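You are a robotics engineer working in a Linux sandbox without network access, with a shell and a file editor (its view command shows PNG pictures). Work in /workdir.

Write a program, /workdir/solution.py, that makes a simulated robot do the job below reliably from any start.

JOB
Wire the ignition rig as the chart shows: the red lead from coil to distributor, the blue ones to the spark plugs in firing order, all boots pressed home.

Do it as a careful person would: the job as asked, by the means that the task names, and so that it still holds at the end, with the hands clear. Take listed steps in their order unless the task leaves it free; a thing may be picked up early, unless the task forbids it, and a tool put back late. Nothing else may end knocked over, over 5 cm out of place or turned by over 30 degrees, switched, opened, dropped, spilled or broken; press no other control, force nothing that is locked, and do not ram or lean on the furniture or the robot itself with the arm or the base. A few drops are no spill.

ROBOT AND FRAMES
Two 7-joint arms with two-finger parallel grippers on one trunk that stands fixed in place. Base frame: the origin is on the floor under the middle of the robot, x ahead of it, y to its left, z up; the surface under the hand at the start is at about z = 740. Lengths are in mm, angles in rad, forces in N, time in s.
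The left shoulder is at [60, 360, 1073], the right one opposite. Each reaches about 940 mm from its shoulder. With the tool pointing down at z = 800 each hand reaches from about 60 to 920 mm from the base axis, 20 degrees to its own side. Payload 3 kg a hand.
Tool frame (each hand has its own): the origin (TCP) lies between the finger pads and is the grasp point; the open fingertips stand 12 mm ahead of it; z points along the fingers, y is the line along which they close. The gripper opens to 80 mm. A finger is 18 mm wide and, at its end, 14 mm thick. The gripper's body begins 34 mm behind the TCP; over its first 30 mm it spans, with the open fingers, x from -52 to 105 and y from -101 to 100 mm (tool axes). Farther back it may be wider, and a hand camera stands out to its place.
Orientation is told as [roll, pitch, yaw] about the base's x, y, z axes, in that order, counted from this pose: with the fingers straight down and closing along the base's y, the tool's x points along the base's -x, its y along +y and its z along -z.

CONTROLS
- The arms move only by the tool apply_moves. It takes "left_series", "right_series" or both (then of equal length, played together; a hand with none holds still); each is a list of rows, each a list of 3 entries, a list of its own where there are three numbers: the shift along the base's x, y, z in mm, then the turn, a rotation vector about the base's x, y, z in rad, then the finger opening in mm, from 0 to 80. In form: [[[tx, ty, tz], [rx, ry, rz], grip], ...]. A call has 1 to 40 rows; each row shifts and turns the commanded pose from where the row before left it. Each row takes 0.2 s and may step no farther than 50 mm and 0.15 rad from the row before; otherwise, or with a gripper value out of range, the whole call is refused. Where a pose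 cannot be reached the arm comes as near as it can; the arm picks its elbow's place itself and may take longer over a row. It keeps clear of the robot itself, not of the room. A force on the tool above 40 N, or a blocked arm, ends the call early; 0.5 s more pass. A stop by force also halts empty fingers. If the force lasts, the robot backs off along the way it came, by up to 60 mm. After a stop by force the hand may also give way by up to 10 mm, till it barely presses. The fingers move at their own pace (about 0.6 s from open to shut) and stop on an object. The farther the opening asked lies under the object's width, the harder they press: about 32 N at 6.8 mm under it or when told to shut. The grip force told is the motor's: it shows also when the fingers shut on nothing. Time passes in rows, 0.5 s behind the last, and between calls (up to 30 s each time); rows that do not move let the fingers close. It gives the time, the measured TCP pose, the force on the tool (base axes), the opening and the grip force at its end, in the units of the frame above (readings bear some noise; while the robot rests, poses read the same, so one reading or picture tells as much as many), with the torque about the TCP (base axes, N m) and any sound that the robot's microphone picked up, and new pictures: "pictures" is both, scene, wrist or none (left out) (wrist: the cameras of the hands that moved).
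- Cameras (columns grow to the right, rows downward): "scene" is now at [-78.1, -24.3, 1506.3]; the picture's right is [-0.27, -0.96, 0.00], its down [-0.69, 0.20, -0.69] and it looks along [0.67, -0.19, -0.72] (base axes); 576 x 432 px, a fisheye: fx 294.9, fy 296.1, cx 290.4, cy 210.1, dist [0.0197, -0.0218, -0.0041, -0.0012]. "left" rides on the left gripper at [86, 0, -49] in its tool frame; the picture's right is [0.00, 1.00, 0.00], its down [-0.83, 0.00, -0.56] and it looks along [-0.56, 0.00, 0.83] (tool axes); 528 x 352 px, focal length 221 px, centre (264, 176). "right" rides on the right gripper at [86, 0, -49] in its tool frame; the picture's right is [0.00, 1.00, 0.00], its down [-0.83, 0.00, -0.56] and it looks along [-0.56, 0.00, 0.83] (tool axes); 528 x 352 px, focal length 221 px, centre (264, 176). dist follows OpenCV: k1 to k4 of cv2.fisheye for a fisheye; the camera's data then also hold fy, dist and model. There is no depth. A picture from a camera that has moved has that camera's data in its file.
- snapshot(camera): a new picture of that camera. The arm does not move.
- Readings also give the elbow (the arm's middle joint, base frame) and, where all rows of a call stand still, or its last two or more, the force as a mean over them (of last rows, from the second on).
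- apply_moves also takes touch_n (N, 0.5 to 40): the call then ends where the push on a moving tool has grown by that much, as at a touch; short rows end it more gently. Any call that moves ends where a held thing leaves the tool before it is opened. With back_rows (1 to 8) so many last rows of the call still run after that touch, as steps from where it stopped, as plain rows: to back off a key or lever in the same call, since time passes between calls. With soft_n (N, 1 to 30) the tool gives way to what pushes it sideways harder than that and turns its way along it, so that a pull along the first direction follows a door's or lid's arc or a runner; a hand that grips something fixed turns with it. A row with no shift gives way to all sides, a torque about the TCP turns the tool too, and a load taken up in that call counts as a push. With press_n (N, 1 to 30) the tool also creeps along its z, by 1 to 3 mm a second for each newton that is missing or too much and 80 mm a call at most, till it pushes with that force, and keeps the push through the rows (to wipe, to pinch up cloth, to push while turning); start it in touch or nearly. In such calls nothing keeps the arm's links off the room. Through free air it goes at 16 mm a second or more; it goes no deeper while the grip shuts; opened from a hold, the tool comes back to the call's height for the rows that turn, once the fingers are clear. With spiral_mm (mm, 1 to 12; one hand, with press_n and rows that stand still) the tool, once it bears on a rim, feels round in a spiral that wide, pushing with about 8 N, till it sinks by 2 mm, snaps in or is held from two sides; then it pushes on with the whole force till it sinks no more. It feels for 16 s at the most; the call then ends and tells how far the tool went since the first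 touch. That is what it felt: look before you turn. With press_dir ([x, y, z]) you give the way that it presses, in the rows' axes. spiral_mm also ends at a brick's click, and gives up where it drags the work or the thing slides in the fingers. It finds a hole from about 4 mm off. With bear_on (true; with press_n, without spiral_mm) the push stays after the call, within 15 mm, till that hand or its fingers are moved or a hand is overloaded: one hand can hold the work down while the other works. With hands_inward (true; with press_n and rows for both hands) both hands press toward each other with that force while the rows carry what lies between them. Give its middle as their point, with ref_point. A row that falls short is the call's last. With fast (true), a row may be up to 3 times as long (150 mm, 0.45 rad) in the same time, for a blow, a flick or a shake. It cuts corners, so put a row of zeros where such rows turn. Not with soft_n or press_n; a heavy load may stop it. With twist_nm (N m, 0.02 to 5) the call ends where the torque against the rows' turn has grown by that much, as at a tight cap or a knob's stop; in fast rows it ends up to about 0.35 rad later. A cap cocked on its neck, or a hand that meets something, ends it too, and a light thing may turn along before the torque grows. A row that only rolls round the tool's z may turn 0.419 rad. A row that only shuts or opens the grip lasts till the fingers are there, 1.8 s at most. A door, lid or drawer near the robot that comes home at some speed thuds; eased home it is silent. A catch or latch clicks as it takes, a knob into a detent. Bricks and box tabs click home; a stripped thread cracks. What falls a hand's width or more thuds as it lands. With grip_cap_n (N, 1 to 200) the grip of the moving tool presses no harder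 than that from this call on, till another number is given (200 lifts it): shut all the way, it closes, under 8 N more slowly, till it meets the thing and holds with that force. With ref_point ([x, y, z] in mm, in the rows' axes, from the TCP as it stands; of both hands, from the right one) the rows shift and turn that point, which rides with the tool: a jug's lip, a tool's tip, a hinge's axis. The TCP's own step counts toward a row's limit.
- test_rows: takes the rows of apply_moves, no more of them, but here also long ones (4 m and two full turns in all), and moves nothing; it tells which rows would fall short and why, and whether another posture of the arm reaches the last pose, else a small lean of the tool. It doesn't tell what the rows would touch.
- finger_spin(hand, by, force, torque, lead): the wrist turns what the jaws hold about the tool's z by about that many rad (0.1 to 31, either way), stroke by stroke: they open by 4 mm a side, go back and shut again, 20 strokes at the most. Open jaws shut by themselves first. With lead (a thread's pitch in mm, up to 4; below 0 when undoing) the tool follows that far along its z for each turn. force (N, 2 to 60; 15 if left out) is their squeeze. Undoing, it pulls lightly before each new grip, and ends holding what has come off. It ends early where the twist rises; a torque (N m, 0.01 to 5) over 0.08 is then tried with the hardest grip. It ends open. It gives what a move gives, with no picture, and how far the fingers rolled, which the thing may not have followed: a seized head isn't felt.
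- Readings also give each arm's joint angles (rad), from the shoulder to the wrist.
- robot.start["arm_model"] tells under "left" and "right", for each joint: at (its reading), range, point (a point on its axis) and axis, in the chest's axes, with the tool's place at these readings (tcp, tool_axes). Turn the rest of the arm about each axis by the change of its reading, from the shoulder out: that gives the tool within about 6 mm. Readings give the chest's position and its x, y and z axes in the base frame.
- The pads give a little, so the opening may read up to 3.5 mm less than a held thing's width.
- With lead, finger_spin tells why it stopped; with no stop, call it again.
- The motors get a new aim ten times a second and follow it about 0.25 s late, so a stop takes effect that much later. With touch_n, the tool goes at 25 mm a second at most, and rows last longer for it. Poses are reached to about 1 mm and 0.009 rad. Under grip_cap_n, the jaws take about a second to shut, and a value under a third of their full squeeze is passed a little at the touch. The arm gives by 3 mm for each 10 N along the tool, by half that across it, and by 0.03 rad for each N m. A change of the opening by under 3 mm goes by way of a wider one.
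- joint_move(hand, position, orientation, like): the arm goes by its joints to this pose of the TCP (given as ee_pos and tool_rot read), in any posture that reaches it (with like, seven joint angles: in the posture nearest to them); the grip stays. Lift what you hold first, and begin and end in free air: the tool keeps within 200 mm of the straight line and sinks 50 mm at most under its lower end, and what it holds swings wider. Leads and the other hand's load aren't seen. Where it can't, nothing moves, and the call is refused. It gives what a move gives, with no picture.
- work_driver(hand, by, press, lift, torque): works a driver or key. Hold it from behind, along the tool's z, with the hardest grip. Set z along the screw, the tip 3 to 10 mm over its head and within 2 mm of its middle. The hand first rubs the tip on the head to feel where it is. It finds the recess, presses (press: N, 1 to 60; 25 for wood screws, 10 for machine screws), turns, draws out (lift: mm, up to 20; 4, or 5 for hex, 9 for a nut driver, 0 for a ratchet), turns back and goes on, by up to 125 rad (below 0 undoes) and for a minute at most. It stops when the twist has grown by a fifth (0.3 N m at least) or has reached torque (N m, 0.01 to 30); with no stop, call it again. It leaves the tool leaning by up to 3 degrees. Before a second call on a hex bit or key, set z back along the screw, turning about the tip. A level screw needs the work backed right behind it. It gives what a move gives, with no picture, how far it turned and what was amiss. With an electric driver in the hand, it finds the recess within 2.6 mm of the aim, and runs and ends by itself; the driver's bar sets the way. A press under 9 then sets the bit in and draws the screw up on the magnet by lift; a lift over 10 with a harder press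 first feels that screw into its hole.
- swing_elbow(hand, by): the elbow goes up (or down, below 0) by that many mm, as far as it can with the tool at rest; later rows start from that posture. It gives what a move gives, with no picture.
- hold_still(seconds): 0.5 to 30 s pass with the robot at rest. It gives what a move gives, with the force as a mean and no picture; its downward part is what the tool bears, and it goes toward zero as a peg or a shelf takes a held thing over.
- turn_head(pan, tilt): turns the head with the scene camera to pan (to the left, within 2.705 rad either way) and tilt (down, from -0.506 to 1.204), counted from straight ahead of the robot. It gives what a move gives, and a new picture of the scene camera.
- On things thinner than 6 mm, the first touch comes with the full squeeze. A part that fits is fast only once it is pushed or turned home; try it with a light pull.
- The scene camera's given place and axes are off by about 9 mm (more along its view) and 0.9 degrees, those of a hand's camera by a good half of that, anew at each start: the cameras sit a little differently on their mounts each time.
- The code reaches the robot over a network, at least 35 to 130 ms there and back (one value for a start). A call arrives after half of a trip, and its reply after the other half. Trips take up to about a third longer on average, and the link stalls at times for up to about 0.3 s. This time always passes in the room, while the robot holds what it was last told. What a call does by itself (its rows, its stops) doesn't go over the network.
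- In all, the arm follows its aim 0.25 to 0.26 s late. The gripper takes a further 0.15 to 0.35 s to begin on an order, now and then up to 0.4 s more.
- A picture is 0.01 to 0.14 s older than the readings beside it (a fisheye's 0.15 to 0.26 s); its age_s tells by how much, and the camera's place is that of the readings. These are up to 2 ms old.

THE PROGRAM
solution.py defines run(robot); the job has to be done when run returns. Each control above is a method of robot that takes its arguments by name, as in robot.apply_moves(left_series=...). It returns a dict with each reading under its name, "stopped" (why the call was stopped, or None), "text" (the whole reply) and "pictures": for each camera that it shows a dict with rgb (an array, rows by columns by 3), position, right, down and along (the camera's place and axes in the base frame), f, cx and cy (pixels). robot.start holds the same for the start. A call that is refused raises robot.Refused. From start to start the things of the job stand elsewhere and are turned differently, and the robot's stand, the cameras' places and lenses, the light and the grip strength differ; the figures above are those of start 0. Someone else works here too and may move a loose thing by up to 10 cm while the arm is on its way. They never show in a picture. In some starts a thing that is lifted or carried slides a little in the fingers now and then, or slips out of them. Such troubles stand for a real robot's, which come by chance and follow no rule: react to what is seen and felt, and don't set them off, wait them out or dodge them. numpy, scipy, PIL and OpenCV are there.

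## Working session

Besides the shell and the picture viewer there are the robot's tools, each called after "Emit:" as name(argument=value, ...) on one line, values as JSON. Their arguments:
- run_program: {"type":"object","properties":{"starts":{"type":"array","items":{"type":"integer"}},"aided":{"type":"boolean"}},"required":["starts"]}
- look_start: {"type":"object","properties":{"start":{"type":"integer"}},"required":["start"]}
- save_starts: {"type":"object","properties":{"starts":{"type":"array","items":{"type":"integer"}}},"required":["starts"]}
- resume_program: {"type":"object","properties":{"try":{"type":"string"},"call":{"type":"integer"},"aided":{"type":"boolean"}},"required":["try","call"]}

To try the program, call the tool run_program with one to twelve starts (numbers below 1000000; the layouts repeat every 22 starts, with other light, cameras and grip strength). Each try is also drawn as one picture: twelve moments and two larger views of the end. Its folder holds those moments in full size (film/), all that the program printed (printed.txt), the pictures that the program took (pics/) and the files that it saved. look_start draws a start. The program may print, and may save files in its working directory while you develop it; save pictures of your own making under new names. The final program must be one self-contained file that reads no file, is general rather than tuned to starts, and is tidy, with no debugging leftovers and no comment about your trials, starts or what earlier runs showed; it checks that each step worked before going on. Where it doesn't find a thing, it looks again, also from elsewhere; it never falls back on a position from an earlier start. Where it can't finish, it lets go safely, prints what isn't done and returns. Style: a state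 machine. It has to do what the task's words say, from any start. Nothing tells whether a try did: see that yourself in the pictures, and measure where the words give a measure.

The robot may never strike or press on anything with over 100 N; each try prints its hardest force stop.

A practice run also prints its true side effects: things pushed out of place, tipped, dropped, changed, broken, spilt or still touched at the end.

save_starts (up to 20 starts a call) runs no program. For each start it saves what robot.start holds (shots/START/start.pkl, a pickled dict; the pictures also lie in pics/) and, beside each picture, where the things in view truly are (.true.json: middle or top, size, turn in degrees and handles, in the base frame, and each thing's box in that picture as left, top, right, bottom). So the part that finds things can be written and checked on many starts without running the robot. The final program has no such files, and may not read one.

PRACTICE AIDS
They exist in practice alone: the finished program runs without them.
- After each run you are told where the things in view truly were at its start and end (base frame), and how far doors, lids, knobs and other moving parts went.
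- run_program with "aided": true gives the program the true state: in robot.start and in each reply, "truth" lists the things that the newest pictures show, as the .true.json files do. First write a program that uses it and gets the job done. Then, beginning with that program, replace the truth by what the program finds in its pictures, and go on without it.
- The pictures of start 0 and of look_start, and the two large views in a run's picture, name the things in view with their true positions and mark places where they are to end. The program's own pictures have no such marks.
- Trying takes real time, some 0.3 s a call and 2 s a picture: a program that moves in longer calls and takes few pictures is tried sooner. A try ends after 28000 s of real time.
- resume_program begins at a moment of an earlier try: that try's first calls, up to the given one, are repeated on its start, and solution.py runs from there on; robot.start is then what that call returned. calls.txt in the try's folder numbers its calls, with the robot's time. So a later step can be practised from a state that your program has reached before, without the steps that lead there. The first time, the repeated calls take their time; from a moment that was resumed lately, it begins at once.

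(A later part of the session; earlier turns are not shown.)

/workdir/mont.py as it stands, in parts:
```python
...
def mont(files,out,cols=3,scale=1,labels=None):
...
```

```bash
cd /workdir && cat src/10_head.py src/20_kin.py src/30_things.py
```

```text
"""Wires the ignition rig: red lead from coil to distributor, blue leads as the chart shows.

Lengths are in mm, angles in rad, forces in N, all in the robot's base frame unless named otherwise.
"""
import itertools
from dataclasses import dataclass

import cv2
import numpy as np
from scipy import ndimage
from scipy.optimize import least_squares, linear_sum_assignment
from scipy.spatial import cKDTree
from scipy.spatial.distance import cdist
from scipy.spatial.transform import Rotation

TABLE = 740.0
CLEAR = TABLE + 340  # a hand at this height passes over everything on the table
UP = np.array([0.0, 0.0, 1.0])
SIDE = {"left": 1, "right": -1}


class Setback(Exception):
    """A step did not work; the state machine looks again and tries anew."""


# ---------------------------------------------------------------- geometry

def norm(v):
    return np.linalg.norm(v, axis=-1)


def unit(v):
    v = np.asarray(v, float)
    return v / np.maximum(norm(v), 1e-9)[..., None]


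def level(angle):
    """The level direction at this angle from the base's x."""
    return np.array([np.cos(angle), np.sin(angle), 0.0])


def turn(rotvec):
    return Rotation.from_rotvec(rotvec).as_matrix()


def rotvec(matrix):
    return Rotation.from_matrix(matrix).as_rotvec()


def across(v, axis):
    """The part of v at right angles to a unit axis."""
    return v - np.sum(v * axis, -1, keepdims=True) * axis


@dataclass
class Pose:
    """A place and axes. On a route, the hand may pitch by `slack` to suit the arm."""
    p: np.ndarray
    R: np.ndarray
    slack: float = 0.0

    def shifted(self, by, slack=0.0):
        return Pose(self.p + by, self.R, slack)

    def at_height(self, z, slack=0.0):
        return self.shifted(UP * (z - self.p[2]), slack)

    def world(self, local):
        return np.asarray(local) @ self.R.T + self.p

    def local(self, world):
        return (np.asarray(world) - self.p) @ self.R

    def toward(self, other, share):
        return Pose(self.p + share * (other.p - self.p), turn(share * rotvec(other.R @ self.R.T)) @ self.R,
                    self.slack + share * (other.slack - self.slack))

    def gap(self, other):
        return norm(other.p - self.p), norm(rotvec(other.R @ self.R.T))


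def subdivide(poses, step=35, angle=0.2):
    """The poses after the first, with more between them so that no step is longer than given."""
    out = []
    for a, b in zip(poses, poses[1:]):
        shift, swing = a.gap(b)
        n = int(max(shift / step, swing / angle)) + 1
        out += [a.toward(b, (i + 1) / n) for i in range(n)]
    return out


def grid(*ranges):
    return np.stack(np.meshgrid(*ranges, indexing="ij"), -1).reshape(-1, len(ranges)).astype(float)


def grip_axes(ahead, side, lean):
    """Tool axes for a hand that holds a rod from `side`, leaning back, with its camera toward `ahead`."""
    side = unit(across(side, ahead))
    x = np.cos(lean) * ahead + np.sin(lean) * side
    z = np.sin(lean) * ahead - np.cos(lean) * side
    return np.column_stack([x, np.cross(z, x), z])


# ---------------------------------------------------------------- arm postures

def angle_about(axis, a, b):
    """The turn about the axis that brings a toward b."""
    a, b = across(a, axis), across(b, axis)
    return np.arctan2(np.cross(a, b) @ axis, np.sum(a * b, -1))


def angles_about_two(outer, inner, a, b, branch):
    """Turns about two crossing axes, the inner one first, that bring a to b, and where there are such."""
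    cos = outer @ inner
    s = (b @ outer - cos * (a @ inner)) / (1 - cos ** 2)
    t = (a @ inner - cos * (b @ outer)) / (1 - cos ** 2)
    rest = (1 - s ** 2 - t ** 2 - 2 * s * t * cos) / (1 - cos ** 2)
    between = np.outer(s, outer) + np.outer(t, inner) + np.outer(branch * np.sqrt(np.abs(rest)), np.cross(outer, inner))
    return angle_about(outer, between, b), angle_about(inner, a, between), rest >= 0


class Kinematics:
    """One arm's joints, worked out for many postures at once."""

    EASY = np.array([0.2, 0.3, 0.0, 1.9, 0.4, 1.1, -1.6])
    WEIGHT = np.array([0.15, 0.1, 0.5, 0.05, 0.12, 0.25, 0.08])

    def __init__(self, model, chest):
        self.at = np.array(model["at"])
        self.low, self.high = np.array(model["range"]).T
        self.points = chest.world(model["point"])
        self.axes = unit(np.array(model["axis"]) @ chest.R.T)
        self.tool = Pose(chest.world(model["tcp"]), chest.R @ np.array(model["tool_axes"]).T)
        self.skew = [np.cross(np.eye(3), axis) for axis in self.axes]

    def spin(self, joint, by):
        K, by = self.skew[joint], by[:, None, None]
        return np.eye(3) + np.sin(by) * K + (1 - np.cos(by)) * (K @ K)

    def forward(self, q):
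        """TCP, tool axes and the middles of balls along the arm, for each row of joint angles."""
        R, t, points, axes = np.tile(np.eye(3), (len(q), 1, 1)), np.zeros((len(q), 3)), [], []
        for joint, point in enumerate(self.points):
            points.append(R @ point + t)
            axes.append(R @ self.axes[joint])
            R = R @ self.spin(joint, q[:, joint] - self.at[joint])
            t = points[-1] - R @ point
        tcp, elbow, wrist, flange = R @ self.tool.p + t, points[3], points[4], points[6]
        balls = [points[2], elbow + 50 * axes[3], elbow - 50 * axes[3], (2 * elbow + wrist) / 3,
                 (elbow + 2 * wrist) / 3, wrist + 55 * axes[5], wrist - 55 * axes[5], flange]
        return tcp, R @ self.tool.R, np.stack(balls, 1)

    def pose(self, q):
        p, R, _ = self.forward(np.array([q]))
        return Pose(p[0], R[0])

    def leeway(self, q):
        return np.minimum(q - self.low, self.high - q)

    def postures(self, pose):
        """All postures that reach the pose: in closed form, for each of many angles of the last joint."""
        last, wrist_branch, shoulder_branch = (a.ravel() for a in np.meshgrid(
            np.arange(self.low[6] + 0.11, self.high[6] - 0.1, 0.025) - self.at[6], (1, -1), (1, -1)))
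        shoulder, elbow, wrist, flange = self.points[[0, 3, 4, 6]]
        axes, moved = self.axes, pose.R @ self.tool.R.T
        R = moved @ self.spin(6, -last)
        span = shoulder - (pose.p + moved @ (flange - self.tool.p) + R @ (wrist - flange))
        upper, fore = norm(shoulder - elbow), norm(wrist - elbow)
        cos = (upper ** 2 + fore ** 2 - norm(span) ** 2) / (2 * upper * fore)
        bent = angle_about(axes[3], wrist - elbow, shoulder - elbow)
        q4 = bent - np.sign(bent) * np.arccos(np.clip(cos, -1, 1))
        seen_from_forearm = unit(elbow + self.spin(3, -q4) @ (shoulder - elbow) - wrist)
        seen_from_hand = unit(np.einsum("nji,nj->ni", R, span))
        q5, q6, wrist_ok = angles_about_two(axes[4], axes[5], seen_from_hand, seen_from_forearm, wrist_branch)
        R = R @ self.spin(5, -q6) @ self.spin(4, -q5) @ self.spin(3, -q4)
        q1, q2, shoulder_ok = angles_about_two(axes[0], axes[1], axes[2], R @ axes[2], shoulder_branch)
        q3 = angle_about(axes[2], axes[3], self.spin(1, -q2) @ self.spin(0, -q1) @ R @ axes[3])
        q = self.low + (np.column_stack([q1, q2, q3, q4, q5, q6, last]) + self.at - self.low) % (2 * np.pi)
        easy = (self.leeway(q).min(1) > 0.1) & (q[:, 3] > 0.6) & (np.abs(q[:, 2]) < 1.6)
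        return q[(np.abs(cos) < 1) & wrist_ok & shoulder_ok & easy]

    def strain(self, q):
        """How awkward postures are."""
        return (self.WEIGHT * (q - self.EASY) ** 2 + 5 * np.maximum(0.5 - self.leeway(q), 0) ** 2).sum(-1)


# ---------------------------------------------------------------- the things of the job

CABLE_RADIUS = 3.5
CABLE_LENGTH = 435.0


@dataclass(frozen=True)
class Mould:
    """A kind of boot. `hold` and `depth` (how far a post goes in) count from the mouth."""
    colour: str
    radius: float
    length: float
    hold: float
    depth: float


BLACK = Mould("black", 9.0, 36.0, 20.0, 15.5)
ORANGE = Mould("orange", 8.0, 50.0, 25.0, 27.5)


@dataclass(eq=False)
class Boot:
    mould: Mould
    mouth: np.ndarray
    axis: np.ndarray  # out of the mouth

    def behind_mouth(self, by):
        return self.mouth - np.multiply.outer(by, self.axis)

    @property
    def middle(self):
        return self.behind_mouth(self.mould.length / 2)

    @property
    def tail(self):
        return self.behind_mouth(self.mould.length)

    def balls(self):
        return balls(self.behind_mouth(np.arange(6, self.mould.length - 6, 5)), self.mould.radius)


@dataclass
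class Post:
    """A spark plug or tower that takes a boot."""
    mould: Mould
    tip: np.ndarray
    axis: np.ndarray  # the way in which the boot is pushed on

    def seated(self):
        return Boot(self.mould, self.tip + self.axis * self.mould.depth, self.axis)


def balls(points, radius):
    points = np.reshape(points, (-1, 3))
    return np.column_stack([points, np.broadcast_to(radius, len(points))])


def box_skin(low, high, step):
    points = grid(*(np.linspace(a, b, int((b - a) / step) + 2) for a, b in zip(low, high)))
    return balls(points[(np.isclose(points, low) | np.isclose(points, high)).any(1)], 0)


class Rig:
    """The rig's parts. Its frame lies on the table under the distributor, with the plugs pointing along -x."""

    TOWER_HEIGHT = 118.6
    TOWERS = {"centre": (0, 0), "near left": (-22.6, 22.6), "far left": (22.6, 22.6),
              "far right": (22.6, -22.6), "near right": (-22.6, -22.6)}
    PLUGS = {"plug %d" % (i + 1): (-50.0, 274.6 - 46 * i, 45.0) for i in range(4)}
    COIL = (-38.0, -120.5, 45.3)
    NEAR_EDGE, WALL = -352, -595

    def __init__(self, frame):
        self.frame = frame
        self.ahead = frame.R[:, 0]
        self.posts = {name: Post(BLACK, frame.world([*at, self.TOWER_HEIGHT]), -UP) for name, at in self.TOWERS.items()}
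        self.posts.update({name: Post(ORANGE, frame.world(at), self.ahead) for name, at in self.PLUGS.items()})
        self.posts["coil"] = Post(BLACK, frame.world(self.COIL), self.ahead)
        solid = self.solid()
        self.balls = balls(frame.world(solid[:, :3]), solid[:, 3])

    def heading(self, degrees):
        return self.frame.R @ level(np.radians(degrees))

    def solid(self):
        """Balls over the rig, and over the space behind it where the chart and the battery stand."""
        ring = np.array([level(a) for a in np.arange(0, 6.28, 0.2)])
        cap = [ring * 37 + UP * z for z in range(8, 89, 8)] + [ring * r + UP * 88 for r in (12, 25)]
        coil = [ring[:, ::-1] * (22 if x > 30 else 12) + self.COIL + [x, 0, 0] for x in range(28, 150, 8)]
        return np.vstack([
            balls(cap, 6), balls(coil, 6), box_skin((45, -27, 15), (75, 27, 70), 10),
            balls([[*at, z] for at in self.TOWERS.values() for z in (98, 105, 112)], 6.5),
            balls([np.add(at, [x, 0, 0]) for at in (*self.PLUGS.values(), self.COIL) for x in range(6, 46, 6)], 6),
            box_skin((-40, -40, 8), (40, 40, 9), 8), box_skin((-4, 107, 0), (44, 305, 71), 10),
            balls([[62 + 0.5 * z, y, z] for y, z in grid(range(-110, 430, 18), range(0, 271, 18))], 0),
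            box_skin((100, -560, 0), (300, -250, 195), 25), box_skin((100, 440, 0), (300, 640, 90), 25)])


# ---------------------------------------------------------------- keeping clear

LINK_RADIUS = 60.0
HAND_BALLS = np.array([[0, 0, -10, 40], [0, 70, -66, 45], [0, -70, -66, 45], [93, 0, -60, 20], [0, 0, -120, 55]])


def hand_boxes(width):
    """The hand as rounded boxes in the tool frame: middle, half sizes, rounding."""
    boxes = [[0, 0, -49, 17, 95, 10, 5], [0, 0, -84, 24, 92, 14, 8], [-37, 0, -70, 15, 20, 25, 0],
             [93, 0, -60, 0, 0, 0, 18], [55, 0, -68, 25, 4, 0, 8], [0, 0, -145, 0, 0, 5, 52]]
    for side in (1, -1):
        for z, tall, thick in ((2, 10, 7), (-13, 5, 10), (-26, 8, 14)):
            boxes.append([0, side * (width / 2 + thick), z, 9, thick, tall, 0])
    boxes = np.array(boxes, float)
    return boxes[:, :3], boxes[:, 3:6], boxes[:, 6]


class Obstacles:
    """Balls that the robot keeps clear of, beside the table and the wall on its right."""

    def __init__(self, parts, wall):
        self.balls, self.wall = np.vstack(parts), wall
        self.tree = cKDTree(self.balls[:, :3])

    def gap(self, points):
        apart, nearest = self.tree.query(points, distance_upper_bound=200)
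        apart = apart - self.balls[np.minimum(nearest, len(self.balls) - 1), 3]
        return np.minimum(apart, np.minimum(points[..., 2] - TABLE, points[..., 1] - self.wall))

    def hand_gap(self, pose, width):
        """The free space round a hand, up to 60 mm; the table only counts where the hand would touch it."""
        middle, half, rounding = hand_boxes(width)
        least = (pose.world(middle) - half @ np.abs(pose.R.T) - rounding[:, None]).min(0)
        if least[2] < TABLE + 0.3:
            return least[2] - TABLE - 10
        near = self.balls[self.tree.query_ball_point(pose.world([0, 0, -70]), 180)]
        beyond = np.abs(pose.local(near[:, :3])[:, None] - middle) - half
        apart = norm(np.maximum(beyond, 0)) + np.minimum(beyond.max(2), 0) - rounding - near[:, 3:]
        return min(apart.min(initial=60), least[1] - self.wall - 20)
```

```bash
cd /workdir && cat src/40_view.py src/50_arm.py dev_run.py dev_coll.py
```

```text
# ---------------------------------------------------------------- pictures

class Camera:
    """A hand's camera: its lens, its place on the tool and the colour in which it sees the table."""

    def __init__(self, picture, tool):
        self.f, self.centre = picture["f"], np.array([picture["cx"], picture["cy"]]) - 0.5
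        axes = np.column_stack([picture["right"], picture["down"], picture["along"]])
        self.mount = Pose(tool.local(picture["position"]), turn(rotvec(tool.R.T @ axes)))
        self.white = None

    def aimed(self, eye, target, down):
        """The tool's pose for a picture from `eye`."""
        along = unit(target - eye)
        down = unit(across(down, along))
        R = np.column_stack([np.cross(down, along), down, along]) @ self.mount.R.T
        return Pose(eye - R @ self.mount.p, R)


class View:
    def __init__(self, camera, tool, width, rgb):
        self.camera, self.tool, self.width, self.rgb = camera, tool, width, np.asarray(rgb)


# ---------------------------------------------------------------- the arms

class Link:
    """The robot and its newest readings."""

    def __init__(self, robot):
        self.robot, self.readings, self.heard = robot, robot.start, []

    def call(self, control, **arguments):
        try:
            reply = getattr(self.robot, control)(**arguments)
        except self.robot.Refused as refusal:
            raise Setback("%s was refused: %s" % (control, refusal))
        if control != "snapshot":
            self.readings = reply
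        if reply.get("heard"):
            self.heard.append(str(reply["heard"]))
        return reply


class Arm:
    """Plans and makes the moves of one arm."""

    FLIP = np.diag([-1.0, 1.0, -1.0])
    MARKS = np.array([[0, 0, 0], [0, 100, -40], [0, -100, -40], [90, 0, -50]])
    REST = np.array([-0.1, -0.8, 0.0, 2.65, 0.0, 1.3, -1.6])

    def __init__(self, link, name):
        self.link, self.name, self.side = link, name, SIDE[name]
        start = link.robot.start
        chest = Pose(np.array(start["chest position"]), np.array(start["chest axes"]).T)
        self.joints = Kinematics(start["arm_model"][name], chest)
        self.camera = Camera(start["pictures"][name], self.pose)
        self.opening = 80.0

    def reading(self, what):
        return np.array(self.link.readings["%s_%s" % (self.name, what)], float)

    @property
    def pose(self):
        return Pose(self.reading("ee_pos"), Rotation.from_euler("xyz", self.reading("tool_rot")).as_matrix() @ self.FLIP)

    @property
    def q(self):
        return self.reading("joint angles")

    @property
    def width(self):
        return float(self.reading("width"))

    def balls(self):
        """This arm as an obstacle to the other one."""
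        links = self.joints.forward(self.q[None])[2]
        return np.vstack([balls(links, LINK_RADIUS + 20), balls(self.pose.world(HAND_BALLS[:, :3]), HAND_BALLS[:, 3] + 20)])

    def picture(self):
        rgb = self.link.call("snapshot", camera=self.name)["pictures"][self.name]["rgb"]
        return View(self.camera, self.pose, self.width, rgb)

    # -- planning

    def choices(self, pose, width, obstacles):
        """The postures that reach a pose within its slack without touching anything, and what each costs."""
        found, costs = [np.zeros((0, 7))], [np.zeros(0)]
        steps = int(pose.slack / 0.22)
        for pitch in 0.22 * np.arange(-steps, steps + 1):
            pitched = Pose(pose.p, pose.R @ turn([0, pitch, 0]))
            gap = obstacles.hand_gap(pitched, width)
            q = self.joints.postures(pitched) if gap > 0 else []
            if len(q):
                room = obstacles.gap(self.joints.forward(q)[2]).min(1) - LINK_RADIUS
                cost = self.joints.strain(q) + 3 * pitch ** 2 + 0.05 * (max(25 - gap, 0) + np.maximum(60 - room, 0))
                found.append(q[room > 12])
                costs.append(cost[room > 12])
        return np.vstack(found), np.concatenate(costs)

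    def plan(self, legs, width, obstacles, from_here=True):
        """The easiest postures along legs (lists of poses), one array a leg, or None where there are none."""
        last = self.pose if from_here else legs[0][0]
        dense = []
        for leg in legs:
            dense.append(subdivide([last] + leg))
            last = leg[-1]
        layers, links, cost = [self.q[None]] if from_here else [], [], np.zeros(1)
        for pose in itertools.chain(*dense):
            q, own = self.choices(pose, width, obstacles)
            if len(q) and layers:
                step = cdist(q, layers[-1])
                total = cost + np.where(step < 0.9, 6 * step ** 2, np.inf)
                keep = np.isfinite(total.min(1))
                q, own = q[keep], own[keep] + total.min(1)[keep]
                links.append(total.argmin(1)[keep])
            if not len(q):
                return None
            layers.append(q)
            cost = own
        picks = [cost.argmin()]
        for link in reversed(links):
            picks.insert(0, link[picks[0]])
        route = np.array([layer[i] for layer, i in zip(layers, picks)])[int(from_here):]
        return np.split(route, np.cumsum([len(leg) for leg in dense])[:-1])

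    def marks(self, q):
        p, R, _ = self.joints.forward(q)
        return p[:, None] + self.MARKS @ R.transpose(0, 2, 1)

    # -- moving

    def place(self, pose, like=None):
        """Goes by the joints to a pose."""
        reply = self.link.call("joint_move", hand=self.name, position=pose.p.tolist(),
                               orientation=Rotation.from_matrix(pose.R @ self.FLIP).as_euler("xyz").tolist(),
                               like=(self.q if like is None else like).tolist())
        if reply["stopped"]:
            raise Setback(reply["stopped"])

    def follow(self, route, obstacles):
        """Goes through planned postures, leaving out those that an even joint move passes closely enough."""
        route = np.vstack([self.q, route])
        allowed = np.clip([obstacles.hand_gap(self.joints.pose(q), self.width) / 2 for q in route], 4, 25)
        i = 0
        while i < len(route) - 1:
            j = i + 1
            while j < len(route) - 1 and self.passes(route[i:j + 2], allowed[i:j + 2]):
                j += 1
            self.place(self.joints.pose(route[j]), route[j])
            i = j

    def passes(self, route, allowed):
        even = self.marks(np.linspace(route[0], route[-1], 12 * len(route)))
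        return (norm(even[:, None] - self.marks(route)).max(2).min(0) < allowed).all()

    def travel(self, legs, obstacles):
        """Goes along the first leg, in postures from which the later legs can follow."""
        routes = self.plan(legs, self.width, obstacles) or self.plan(legs[:1], self.width, obstacles)
        if routes is None:
            raise Setback("the %s arm finds no way to %s" % (self.name, legs[0][-1].p.round()))
        self.follow(routes[0], obstacles)

    def swing_to(self, goal, obstacles):
        """Changes posture high over the table, along the shortest of many bowed joint paths that is free."""
        start = self.q
        if np.abs(goal - start).max() < 0.06:
            return
        stops = int(np.abs(goal - start).max() / 1.2) + 1
        share = np.linspace(0, 1, 8 * stops + 1)[:, None]
        for count in (1, 600):
            bows = np.random.default_rng(0).normal(size=(count, 1, 7)) * np.linspace(0, 0.8, count)[:, None, None]
            paths = start + share * (goal - start) + 4 * share * (1 - share) * bows
            p, R, links = self.joints.forward(paths.reshape(-1, 7))
            points = np.concatenate([links, p[:, None] + HAND_BALLS[:, :3] @ R.transpose(0, 2, 1)], 1)
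            radii = np.r_[[LINK_RADIUS] * links.shape[1], HAND_BALLS[:, 3]]
            room = (np.minimum(obstacles.gap(points), points[..., 2] - CLEAR + 100) - radii).min(1).reshape(count, -1)
            free = (room.min(1) > min(room[0, 0], room[0, -1], 35) - 10) & (self.joints.leeway(paths).min((1, 2)) > 0)
            if free.any():
                length = norm(np.diff(p.reshape(count, -1, 3), axis=1)).sum(1) + 200 * norm(bows[:, 0])
                stride = 8 if count == 1 else 4
                for q in paths[np.where(free, length, np.inf).argmin(), stride::stride]:
                    self.place(self.joints.pose(q), q)
                return
        raise Setback("the %s arm finds no free way to change its posture" % self.name)

    def look(self, eye, target, obstacles, roll=0.0):
        """Takes a picture of the target from a place high over the table."""
        best = (np.inf, None)
        for swivel in (0, 0.5, -0.5, 1.0, -1.0, 1.5, -1.5):
            pose = self.camera.aimed(eye, target, level(swivel - self.side * (np.pi / 2 + roll)))
            q, cost = self.choices(pose, self.width, obstacles)
            if len(q):
                cost = cost + swivel ** 2 + 0.1 * ((q - self.q) ** 2).sum(1)
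                best = min(best, (cost.min(), q[cost.argmin()]), key=lambda option: option[0])
        if best[1] is None:
            raise Setback("the %s camera cannot get to %s" % (self.name, np.round(eye)))
        self.swing_to(best[1], obstacles)
        return self.picture()

    def shift(self, by, rows=1, **options):
        series = [[(np.asarray(by, float) / rows).tolist(), [0, 0, 0], self.opening]] * rows
        return self.link.call("apply_moves", **{self.name + "_series": series}, **options)

    def grip(self, opening):
        self.opening = float(opening)
        return self.shift([0, 0, 0])

import pickle,time
def run(robot):
    L=Link(robot);A={h:Arm(L,h) for h in SIDE};other=lambda a:A['left' if a.side<0 else 'right']
    rig=Rig(Pose(np.array([607.2,-59.4,740]),np.eye(3)));W=rig.frame.world;X=rig.ahead;C0=rig.frame.p
    out=[];truths={}
    obs=lambda a:Obstacles([rig.balls,other(a).balls()],C0[1]+rig.WALL)
    def keep(tag,a,v): out.append((tag,a.name,v.tool.p,v.tool.R,v.width,v.rgb))
    def look(tag,a,eye,tgt,roll=0): keep(tag,a,a.look(W(eye),W(tgt),obs(a),roll))
    def rest(a): a.swing_to(a.REST,obs(a))
    for a in A.values(): rest(a)
    robot.turn_head(pan=0.05,tilt=0.85)
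    for a in A.values():
        s=a.side
        for eye,aim,roll in [([-10,10,290],[0,0,118],1.6),([-70,30,290],[-60,40,118],1.2),([0,80,290],[0,20,118],.6),([-20,20,290],[-70,30,118],0),([-50,40,310],[0,10,118],-.9)]:
            look('cal',a,np.array(eye)*[1,s,1],np.array(aim)*[1,s,1],roll)
        rest(a)
    def survey(tag):
        for a in A.values():
            s=a.side;a.grip(80)
            for i,y in enumerate([80,220,360,500,640] if s>0 else [180,40,-100,-240,-380]):
                x=(-40,-320)[(i+(s<0))%2]; look(tag,a,[x,y,420],[-150+.3*(x+150),y-s*90,0])
            rest(a)
        truths[tag]=see(0)
    def see(p=True):
        T=robot.snapshot(camera='scene')['truth']
        if p: print('  black',[(*(np.array(t['centre'])-C0).round().astype(int).tolist(),int(t['yaw']+90)) for t in T if 'black' in t['name']])
        return T
    def at(x,y,z,yaw,lean,slack=0): return Pose(W([x,y,z]),grip_axes(rig.heading(yaw),UP,lean),slack)
    def pick(h,col,near,hint,lean,carry):
        a=A[h];t=min((t for t in see(0) if col in t['name']),key=lambda t:norm(np.array(t['centre'])-W([*near,9])))
        c=np.array(t['centre']);d=level(np.radians(t['yaw']+90));d=d*np.sign(d@level(np.radians(hint)));m=BLACK if col=='black' else ORANGE
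        b=Boot(m,c+d*m.length/2,d)
        G=Pose(b.behind_mouth(m.hold)+UP*7.5,grip_axes(d,UP,lean)); off=G.local(b.mouth)
        a.grip(28);t0=time.time()
        legs=[[G.at_height(CLEAR+20,.7),G.shifted(UP*150,.45),G.shifted(UP*45),G.shifted(UP*8)]]+carry(G,off);legs[1].insert(0,G.shifted(UP*45))
        O=obs(a);R=a.plan(legs,28,O,False);print('  plan %.1f'%(time.time()-t0)); a.swing_to(R[0][0],O); a.follow(R[0],O)
        a.shift(G.p-a.pose.p,4);a.grip(0); print('  w',a.width,a.reading('force'))
        for i in range(1,len(legs)):
            a.travel(legs[i:],O)
            if i<len(legs)-1: robot.hold_still(seconds=1); T=see(0); print('  hang',[((np.array(t['centre'])-a.pose.p).round().tolist(),t['tilt']) for t in T if 'black' in t['name'] and 8<t['tilt']<70])
        return a,off
    def leave(a):
        a.grip(24); P=a.pose
        a.shift(-P.R[:,2]*25,3);P=a.pose;keep('after',a,a.picture())
        a.travel([[P.shifted(UP*60,.25),P.at_height(CLEAR+20,.7)]],obs(a)); rest(a); see()
    def stage(near,hint,x,y,lean=.35):
        print('== stage',y)
        a,_=pick('left','orange',near,hint,lean,lambda G,off:[[G.shifted(UP*150,.45),G.shifted(UP*400,.7),at(x+40,y+35,415,30,lean,.45)],[at(x+40,y+35,340,30,lean,.25),at(x,y,210,30,lean,.25),at(x,y,60,30,lean),at(x,y,18,30,lean)]]); leave(a)
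    def plug(h,col,near,hint,tgt,az=None,spot=None):
        print('==',tgt);lean=.35 if az is None else .72;post=rig.posts[tgt];ax=post.axis
        R=grip_axes(ax,UP if az is None else rig.heading(az),lean)
        end=lambda off:Pose(post.tip-R@off,R)
        def carry(G,off):
            E=end(off)
            if spot:
                x,y=spot[0]+79,spot[1]-27;yp=post.tip[1]-C0[1]
                return [[G.shifted(UP*150,.45),G.shifted(UP*400,.7),at(x,y,415,-30,lean,.25)],[at(x,y,340,-30,lean),at(x,y+70,260,-30,lean),at(-130,yp,160,-15,lean),E.shifted(-40*X+40*UP),E.shifted(-25*X)]]
            if az is None: return [[E.shifted(-40*X+10*UP)]]
            if tgt=='centre': return [[E.shifted([-120,-40,80],.45),E.shifted(UP*50)]]
            M=Pose(W([-150,60 if az>0 else -20,280]),G.toward(E,.5).R,.7)
            return [[G.shifted([20,30,200],.7),M,E.shifted(UP*130,.25),E.shifted(UP*50)]]
        a,off=pick(h,col,near,hint,lean,carry);E=end(off)
        a.place(E.shifted(-ax*15));keep('held',a,a.picture());a.place(E.shifted(-ax*3));print('  F',a.reading('force'))
        r=a.shift([0,0,0],5,press_n=20,press_dir=ax.tolist(),spiral_mm=5);print('  ',r.get('heard'),((a.pose.p-E.p)@ax).round(1),a.reading('force'))
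        if az is not None and tgt!='centre':
            o=other(a);look('side',o,[-250,o.side*330+40,400],[-60,40,130]);rest(o)
        leave(a)
    try:
        stage((-90,226),0,-20,440);stage((-154,103),0,-60,535);stage((-94,-24),0,-100,630,.72)
        plug('right','black',(-47,-186),0,'coil');plug('right','black',(-40,-245),0,'centre',-90);survey('s1')
        plug('left','orange',(-100,630),30,'plug 2',spot=(-290,-10))
        plug('left','orange',(-60,535),30,'plug 4',spot=(-275,-100))
        plug('left','orange',(-20,440),30,'plug 3',spot=(-310,-55))
        plug('left','orange',(-154,347),0,'plug 1',spot=(-220,50));survey('s2')
        plug('left','black',(-220,50),-80,'near left',90)
        plug('left','black',(-310,-55),-80,'far left',100);survey('s3')
        plug('right','black',(-275,-100),-80,'far right',-90)
        plug('right','black',(-290,-10),-80,'near right',-90);survey('s4')
    finally:
        print(L.heard);pickle.dump(dict(views=out,truth=truths,cap=C0,start=robot.start),open('data.pkl','wb'))

import pickle,time
def findcap(views):
    xs=np.arange(450,950,3.);ys=np.arange(-500,300,3.);X,Y=np.meshgrid(xs,ys,indexing='ij')
    num=0;den=0
    for v in views:
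        q=v.camera.mount.local(v.tool.local(np.stack([X,Y,0*X+825],-1)))
        uv=np.float32(v.camera.f*q[...,:2]/q[...,2:]+v.camera.centre)
        im=v.rgb.astype(np.float32);m=np.float32((im[...,0]>1.7*im[...,1])&(im[...,1]<.45*np.median(im[...,1])+10))
        num=num+cv2.remap(m,uv,None,1);den=den+cv2.remap(0*m+1,uv,None,1)
    m=num/np.maximum(den,1);r=np.hypot(*np.mgrid[-22:23,-22:23])*3
    k=(r<38)/np.sum(r<38)-((r>52)&(r<66))/np.sum((r>52)&(r<66))
    s=cv2.filter2D(m,-1,k);i=np.unravel_index(s.argmax(),s.shape)
    return np.array([X[i],Y[i],740]),s[i]
def run(robot):
    L=Link(robot);A={h:Arm(L,h) for h in SIDE};other=lambda a:A['left' if a.side<0 else 'right']
    out=[];parts=[];wall=-600
    obs=lambda a:Obstacles(parts+[other(a).balls()],wall)
    def look(tag,a,eye,tgt,roll=0):
        try: v=a.look(np.array(eye,float),np.array(tgt,float),obs(a),roll)
        except Setback as e: print(tag,e); return
        out.append((tag,a.name,v.tool.p,v.tool.R,v.width,v.rgb)); return v
    for a in sorted(A.values(),key=lambda a:-a.side*a.pose.p[1]): a.swing_to(a.REST,obs(a))
    V=[]
    for a in A.values():
        V+=[look('find',a,[560,y,1170],[660,-110,790]) for y in (-110+a.side*170,-110+a.side*30)]; a.swing_to(a.REST,obs(a))
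    c,sc=findcap(V);rig=Rig(Pose(c,np.eye(3)));parts=[rig.balls];wall=c[1]+rig.WALL;W=rig.frame.world
    robot.turn_head(pan=0,tilt=0.85);T=robot.snapshot(camera='scene').get('truth')
    for a in A.values():
        s=a.side
        for eye,aim,roll in [([-10,10,260],[0,0,118],1.6),([-70,30,260],[-60,40,118],1.2),([0,80,260],[0,20,118],.6),([-20,20,260],[-70,30,118],0),([-50,40,280],[0,10,118],-.9)]:
            look('cal',a,W(np.array(eye)*[1,s,1]+[0,0,30]),W(np.array(aim)*[1,s,1]),roll)
        for x,y in ([(-90,260),(-20,160)] if s>0 else [(-90,-170),(-20,-90)]): look('post',a,W([x,y,290]),W([-40,205 if s>0 else -120,45]))
        for i,y in enumerate([80,220,360,500,640] if s>0 else [180,40,-100,-240,-380]):
            x=(-40,-320)[(i+(s<0))%2]; look('survey',a,W([x,y,410]),W([-150+.3*(x+150),y-s*90,0]))
        a.swing_to(a.REST,obs(a))
    print(c,sc,[(a.pose.p,a.reading('elbow')) for a in A.values()])
    pickle.dump(dict(views=out,truth=T,cap=c,start={k:v for k,v in robot.start.items()}),open('data.pkl','wb'))
```

```bash
cd /workdir && cat runs/018_start2/printed.txt | cut -c1-260 | tail -60; tail -8 runs/018_start2/calls.txt | cut -c1-400; ls runs/018_start2 runs/018_start2/film
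```

```text
  black [(-188, 290, 9, -37), (-274, 9, 10, -83), (-256, -36, 9, -84), (-255, 63, 9, -86), (-40, -121, 45, 0)]
== plug 1
  plan 0.5
  w 16.4 [ 0.2 -0.2  1.1]
  hang [([-118.0, -12.0, -334.0], 24)]
  F [ 0.1 -0.3 -0.2]
   snap 28.2 [-2.1 -0.3 -0.1]
  black [(-212, 43, 9, -74), (-273, 9, 9, -84), (-256, -36, 9, -86), (-252, 64, 9, -85), (-40, -121, 45, 0)]
== near left
  plan 0.7
  w 18.4 [ 0.1 -0.1 -0.2]
  F [-1.6 -0.1 -0.1]
   snap 16.3 [-0.2  0.1  2.1]
  black [(-23, 22, 120, 90), (-273, 9, 9, -84), (-256, -36, 9, -86), (-252, 64, 9, -85), (0, -1, 120, -90), (-40, -121, 45, -1)]
== far left
  plan 0.7
  w 17.9 [ 0.5 -0.4 -0.5]
  F [-0.5  1.3  0.8]
   snap 16.6 [ 0.1 -0.5  0.7]
  black [(-23, 22, 120, 90), (-272, 8, 9, -89), (23, 22, 120, 83), (-245, 64, 9, -81), (0, -1, 120, -88), (-40, -120, 45, -2)]
['snap', 'snap', 'snap', 'snap', 'snap', 'snap', 'snap', 'snap']
Traceback (most recent call last):
  File "solution.py", line 360, in call
    reply = getattr(self.robot, control)(**arguments)
Refused: it found no way there; nothing moved

During handling of the above exception, another exception occurred:

Traceback (most recent call last):
  File "solution.py", line 609, in run
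    plug('left','black',(-310,-55),-80,'far left',100);survey('s3')
                                                       ~~~~~~^^^^^^
  File "solution.py", line 554, in survey
    x=(-40,-320)[(i+(s<0))%2]; look(tag,a,[x,y,420],[-150+.3*(x+150),y-s*90,0])
                               ~~~~^^^^^^^^^^^^^^^^^^^^^^^^^^^^^^^^^^^^^^^^^^^^
  File "solution.py", line 541, in look
    def look(tag,a,eye,tgt,roll=0): keep(tag,a,a.look(W(eye),W(tgt),obs(a),roll))
                                               ~~~~~~^^^^^^^^^^^^^^^^^^^^^^^^^^^
  File "solution.py", line 523, in look
    self.swing_to(best[1], obstacles)
    ~~~~~~~~~~~~~^^^^^^^^^^^^^^^^^^^^
  File "solution.py", line 508, in swing_to
    self.place(self.joints.pose(q), q)
    ~~~~~~~~~~^^^^^^^^^^^^^^^^^^^^^^^^
  File "solution.py", line 460, in place
    reply = self.link.call("joint_move", hand=self.name, position=pose.p.tolist(),
  File "solution.py", line 362, in call
    raise Setback("%s was refused: %s" % (control, refusal))
<run_path>.Setback: joint_move was refused: it found no way there; nothing moved
380 593.4 s joint_move
381 593.6 s snapshot
382 595.9 s joint_move
383 596.0 s snapshot
384 598.8 s joint_move
385 599.7 s apply_moves
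386 603.0 s joint_move
387 603.1 s snapshot
runs/018_start2:
calls.txt
data.pkl
film
film.png
pics
printed.txt
solution.py

runs/018_start2/film:
00_0s.png
01_42s.png
02_73s.png
03_130s.png
04_185s.png
05_258s.png
06_321s.png
07_348s.png
08_390s.png
09_477s.png
10_538s.png
11_603s.png
```

View /workdir/runs/018_start2/film.png

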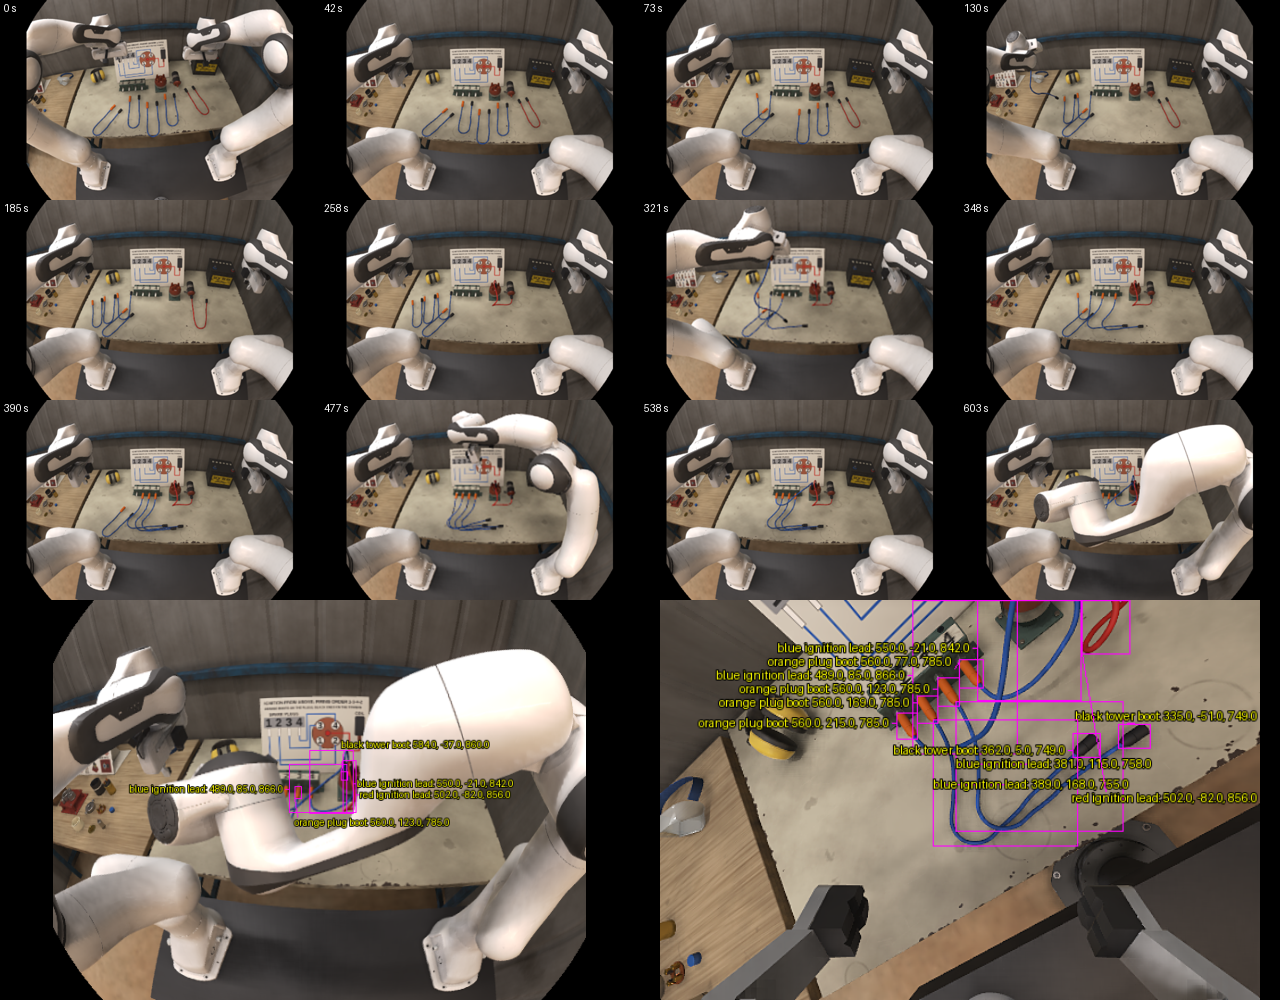

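```bash
cd /workdir && cat mont.py && python3 -c "
import pickle,numpy as np
from mont import mont
d=pickle.load(open('runs/016_start3/data.pkl','rb'))
print([(v[0],v[1]) for v in d['views']])
print(d['truth'][:3])
mont([v[5] for v in d['views'] if v[0]=='survey'][:9],'v/a.png',3,1)
d=pickle.load(open('runs/018_start2/data.pkl','rb'))
print([(i,v[0],v[1][0]) for i,v in enumerate(d['views'])])
mont([v[5] for v in d['views'] if v[0] in('held','side')][:9],'v/b.png',3,1)
"
```

```text
import cv2,sys,numpy as np
def mont(files,out,cols=3,scale=1,labels=None):
    ims=[]
    for i,f in enumerate(files):
        im=cv2.imread(f) if isinstance(f,str) else f.copy()
        if scale!=1: im=cv2.resize(im,None,fx=scale,fy=scale,interpolation=cv2.INTER_CUBIC)
        if labels: cv2.putText(im,str(labels[i]),(5,18),0,0.6,(0,255,0),2)
        ims.append(im)
    h=max(i.shape[0] for i in ims);w=max(i.shape[1] for i in ims)
    rows=(len(ims)+cols-1)//cols
    M=np.zeros((rows*h,cols*w,3),np.uint8)
    for i,im in enumerate(ims): M[i//cols*h:i//cols*h+im.shape[0],i%cols*w:i%cols*w+im.shape[1]]=im
    cv2.imwrite(out,M)
if __name__=='__main__':
    mont(sys.argv[4:],sys.argv[1],int(sys.argv[2]),float(sys.argv[3]),[f.split('/')[-1][:-4] for f in sys.argv[4:]])
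[('find', 'left'), ('find', 'left'), ('find', 'right'), ('find', 'right'), ('cal', 'left'), ('cal', 'left'), ('cal', 'left'), ('cal', 'left'), ('cal', 'left'), ('post', 'left'), ('post', 'left'), ('survey', 'left'), ('survey', 'left'), ('survey', 'left'), ('survey', 'left'), ('survey', 'left'), ('cal', 'right'), ('cal', 'right'), ('cal', 'right'), ('cal', 'right'), ('cal', 'right'), ('post', 'right'), ('post', 'right'), ('survey', 'right'), ('survey', 'right'), ('survey', 'right'), ('survey', 'right'), ('survey', 'right')]
[{'name': 'blue ignition lead', 'centre': [358.0, 255.0, 744.0], 'corners': [[266.0, 259.0, 740.0], [277.0, 215.0, 741.0], [479.0, 251.0, 749.0], [450.0, 312.0, 748.0]], 'top_z': 749.0}, {'name': 'black tower boot', 'centre': [494.0, 255.0, 749.0], 'size': [19.0, 18.0, 36.0], 'yaw': -76.0, 'tilt': 90, 'foot_top_z': [740.0, 758.0]}, {'name': 'orange plug boot', 'centre': [472.0, 318.0, 748.0], 'size': [17.0, 16.0, 50.0], 'yaw': -76.0, 'tilt': 90, 'foot_top_z': [740.0, 756.0]}]
[(0, 'cal', 'l'), (1, 'cal', 'l'), (2, 'cal', 'l'), (3, 'cal', 'l'), (4, 'cal', 'l'), (5, 'cal', 'r'), (6, 'cal', 'r'), (7, 'cal', 'r'), (8, 'cal', 'r'), (9, 'cal', 'r'), (10, 'after', 'l'), (11, 'after', 'l'), (12, 'after', 'l'), (13, 'held', 'r'), (14, 'after', 'r'), (15, 'held', 'r'), (16, 'after', 'r'), (17, 's1', 'l'), (18, 's1', 'l'), (19, 's1', 'l'), (20, 's1', 'l'), (21, 's1', 'l'), (22, 's1', 'r'), (23, 's1', 'r'), (24, 's1', 'r'), (25, 's1', 'r'), (26, 's1', 'r'), (27, 'held', 'l'), (28, 'after', 'l'), (29, 'held', 'l'), (30, 'after', 'l'), (31, 'held', 'l'), (32, 'after', 'l'), (33, 'held', 'l'), (34, 'after', 'l'), (35, 's2', 'l'), (36, 's2', 'l'), (37, 's2', 'l'), (38, 's2', 'l'), (39, 's2', 'l'), (40, 's2', 'r'), (41, 's2', 'r'), (42, 's2', 'r'), (43, 's2', 'r'), (44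, 's2', 'r'), (45, 'held', 'l'), (46, 'side', 'r'), (47, 'after', 'l'), (48, 'held', 'l'), (49, 'side', 'r'), (50, 'after', 'l'), (51, 's3', 'l'), (52, 's3', 'l'), (53, 's3', 'l'), (54, 's3', 'l'), (55, 's3', 'l'), (56, 's3', 'r')]
```

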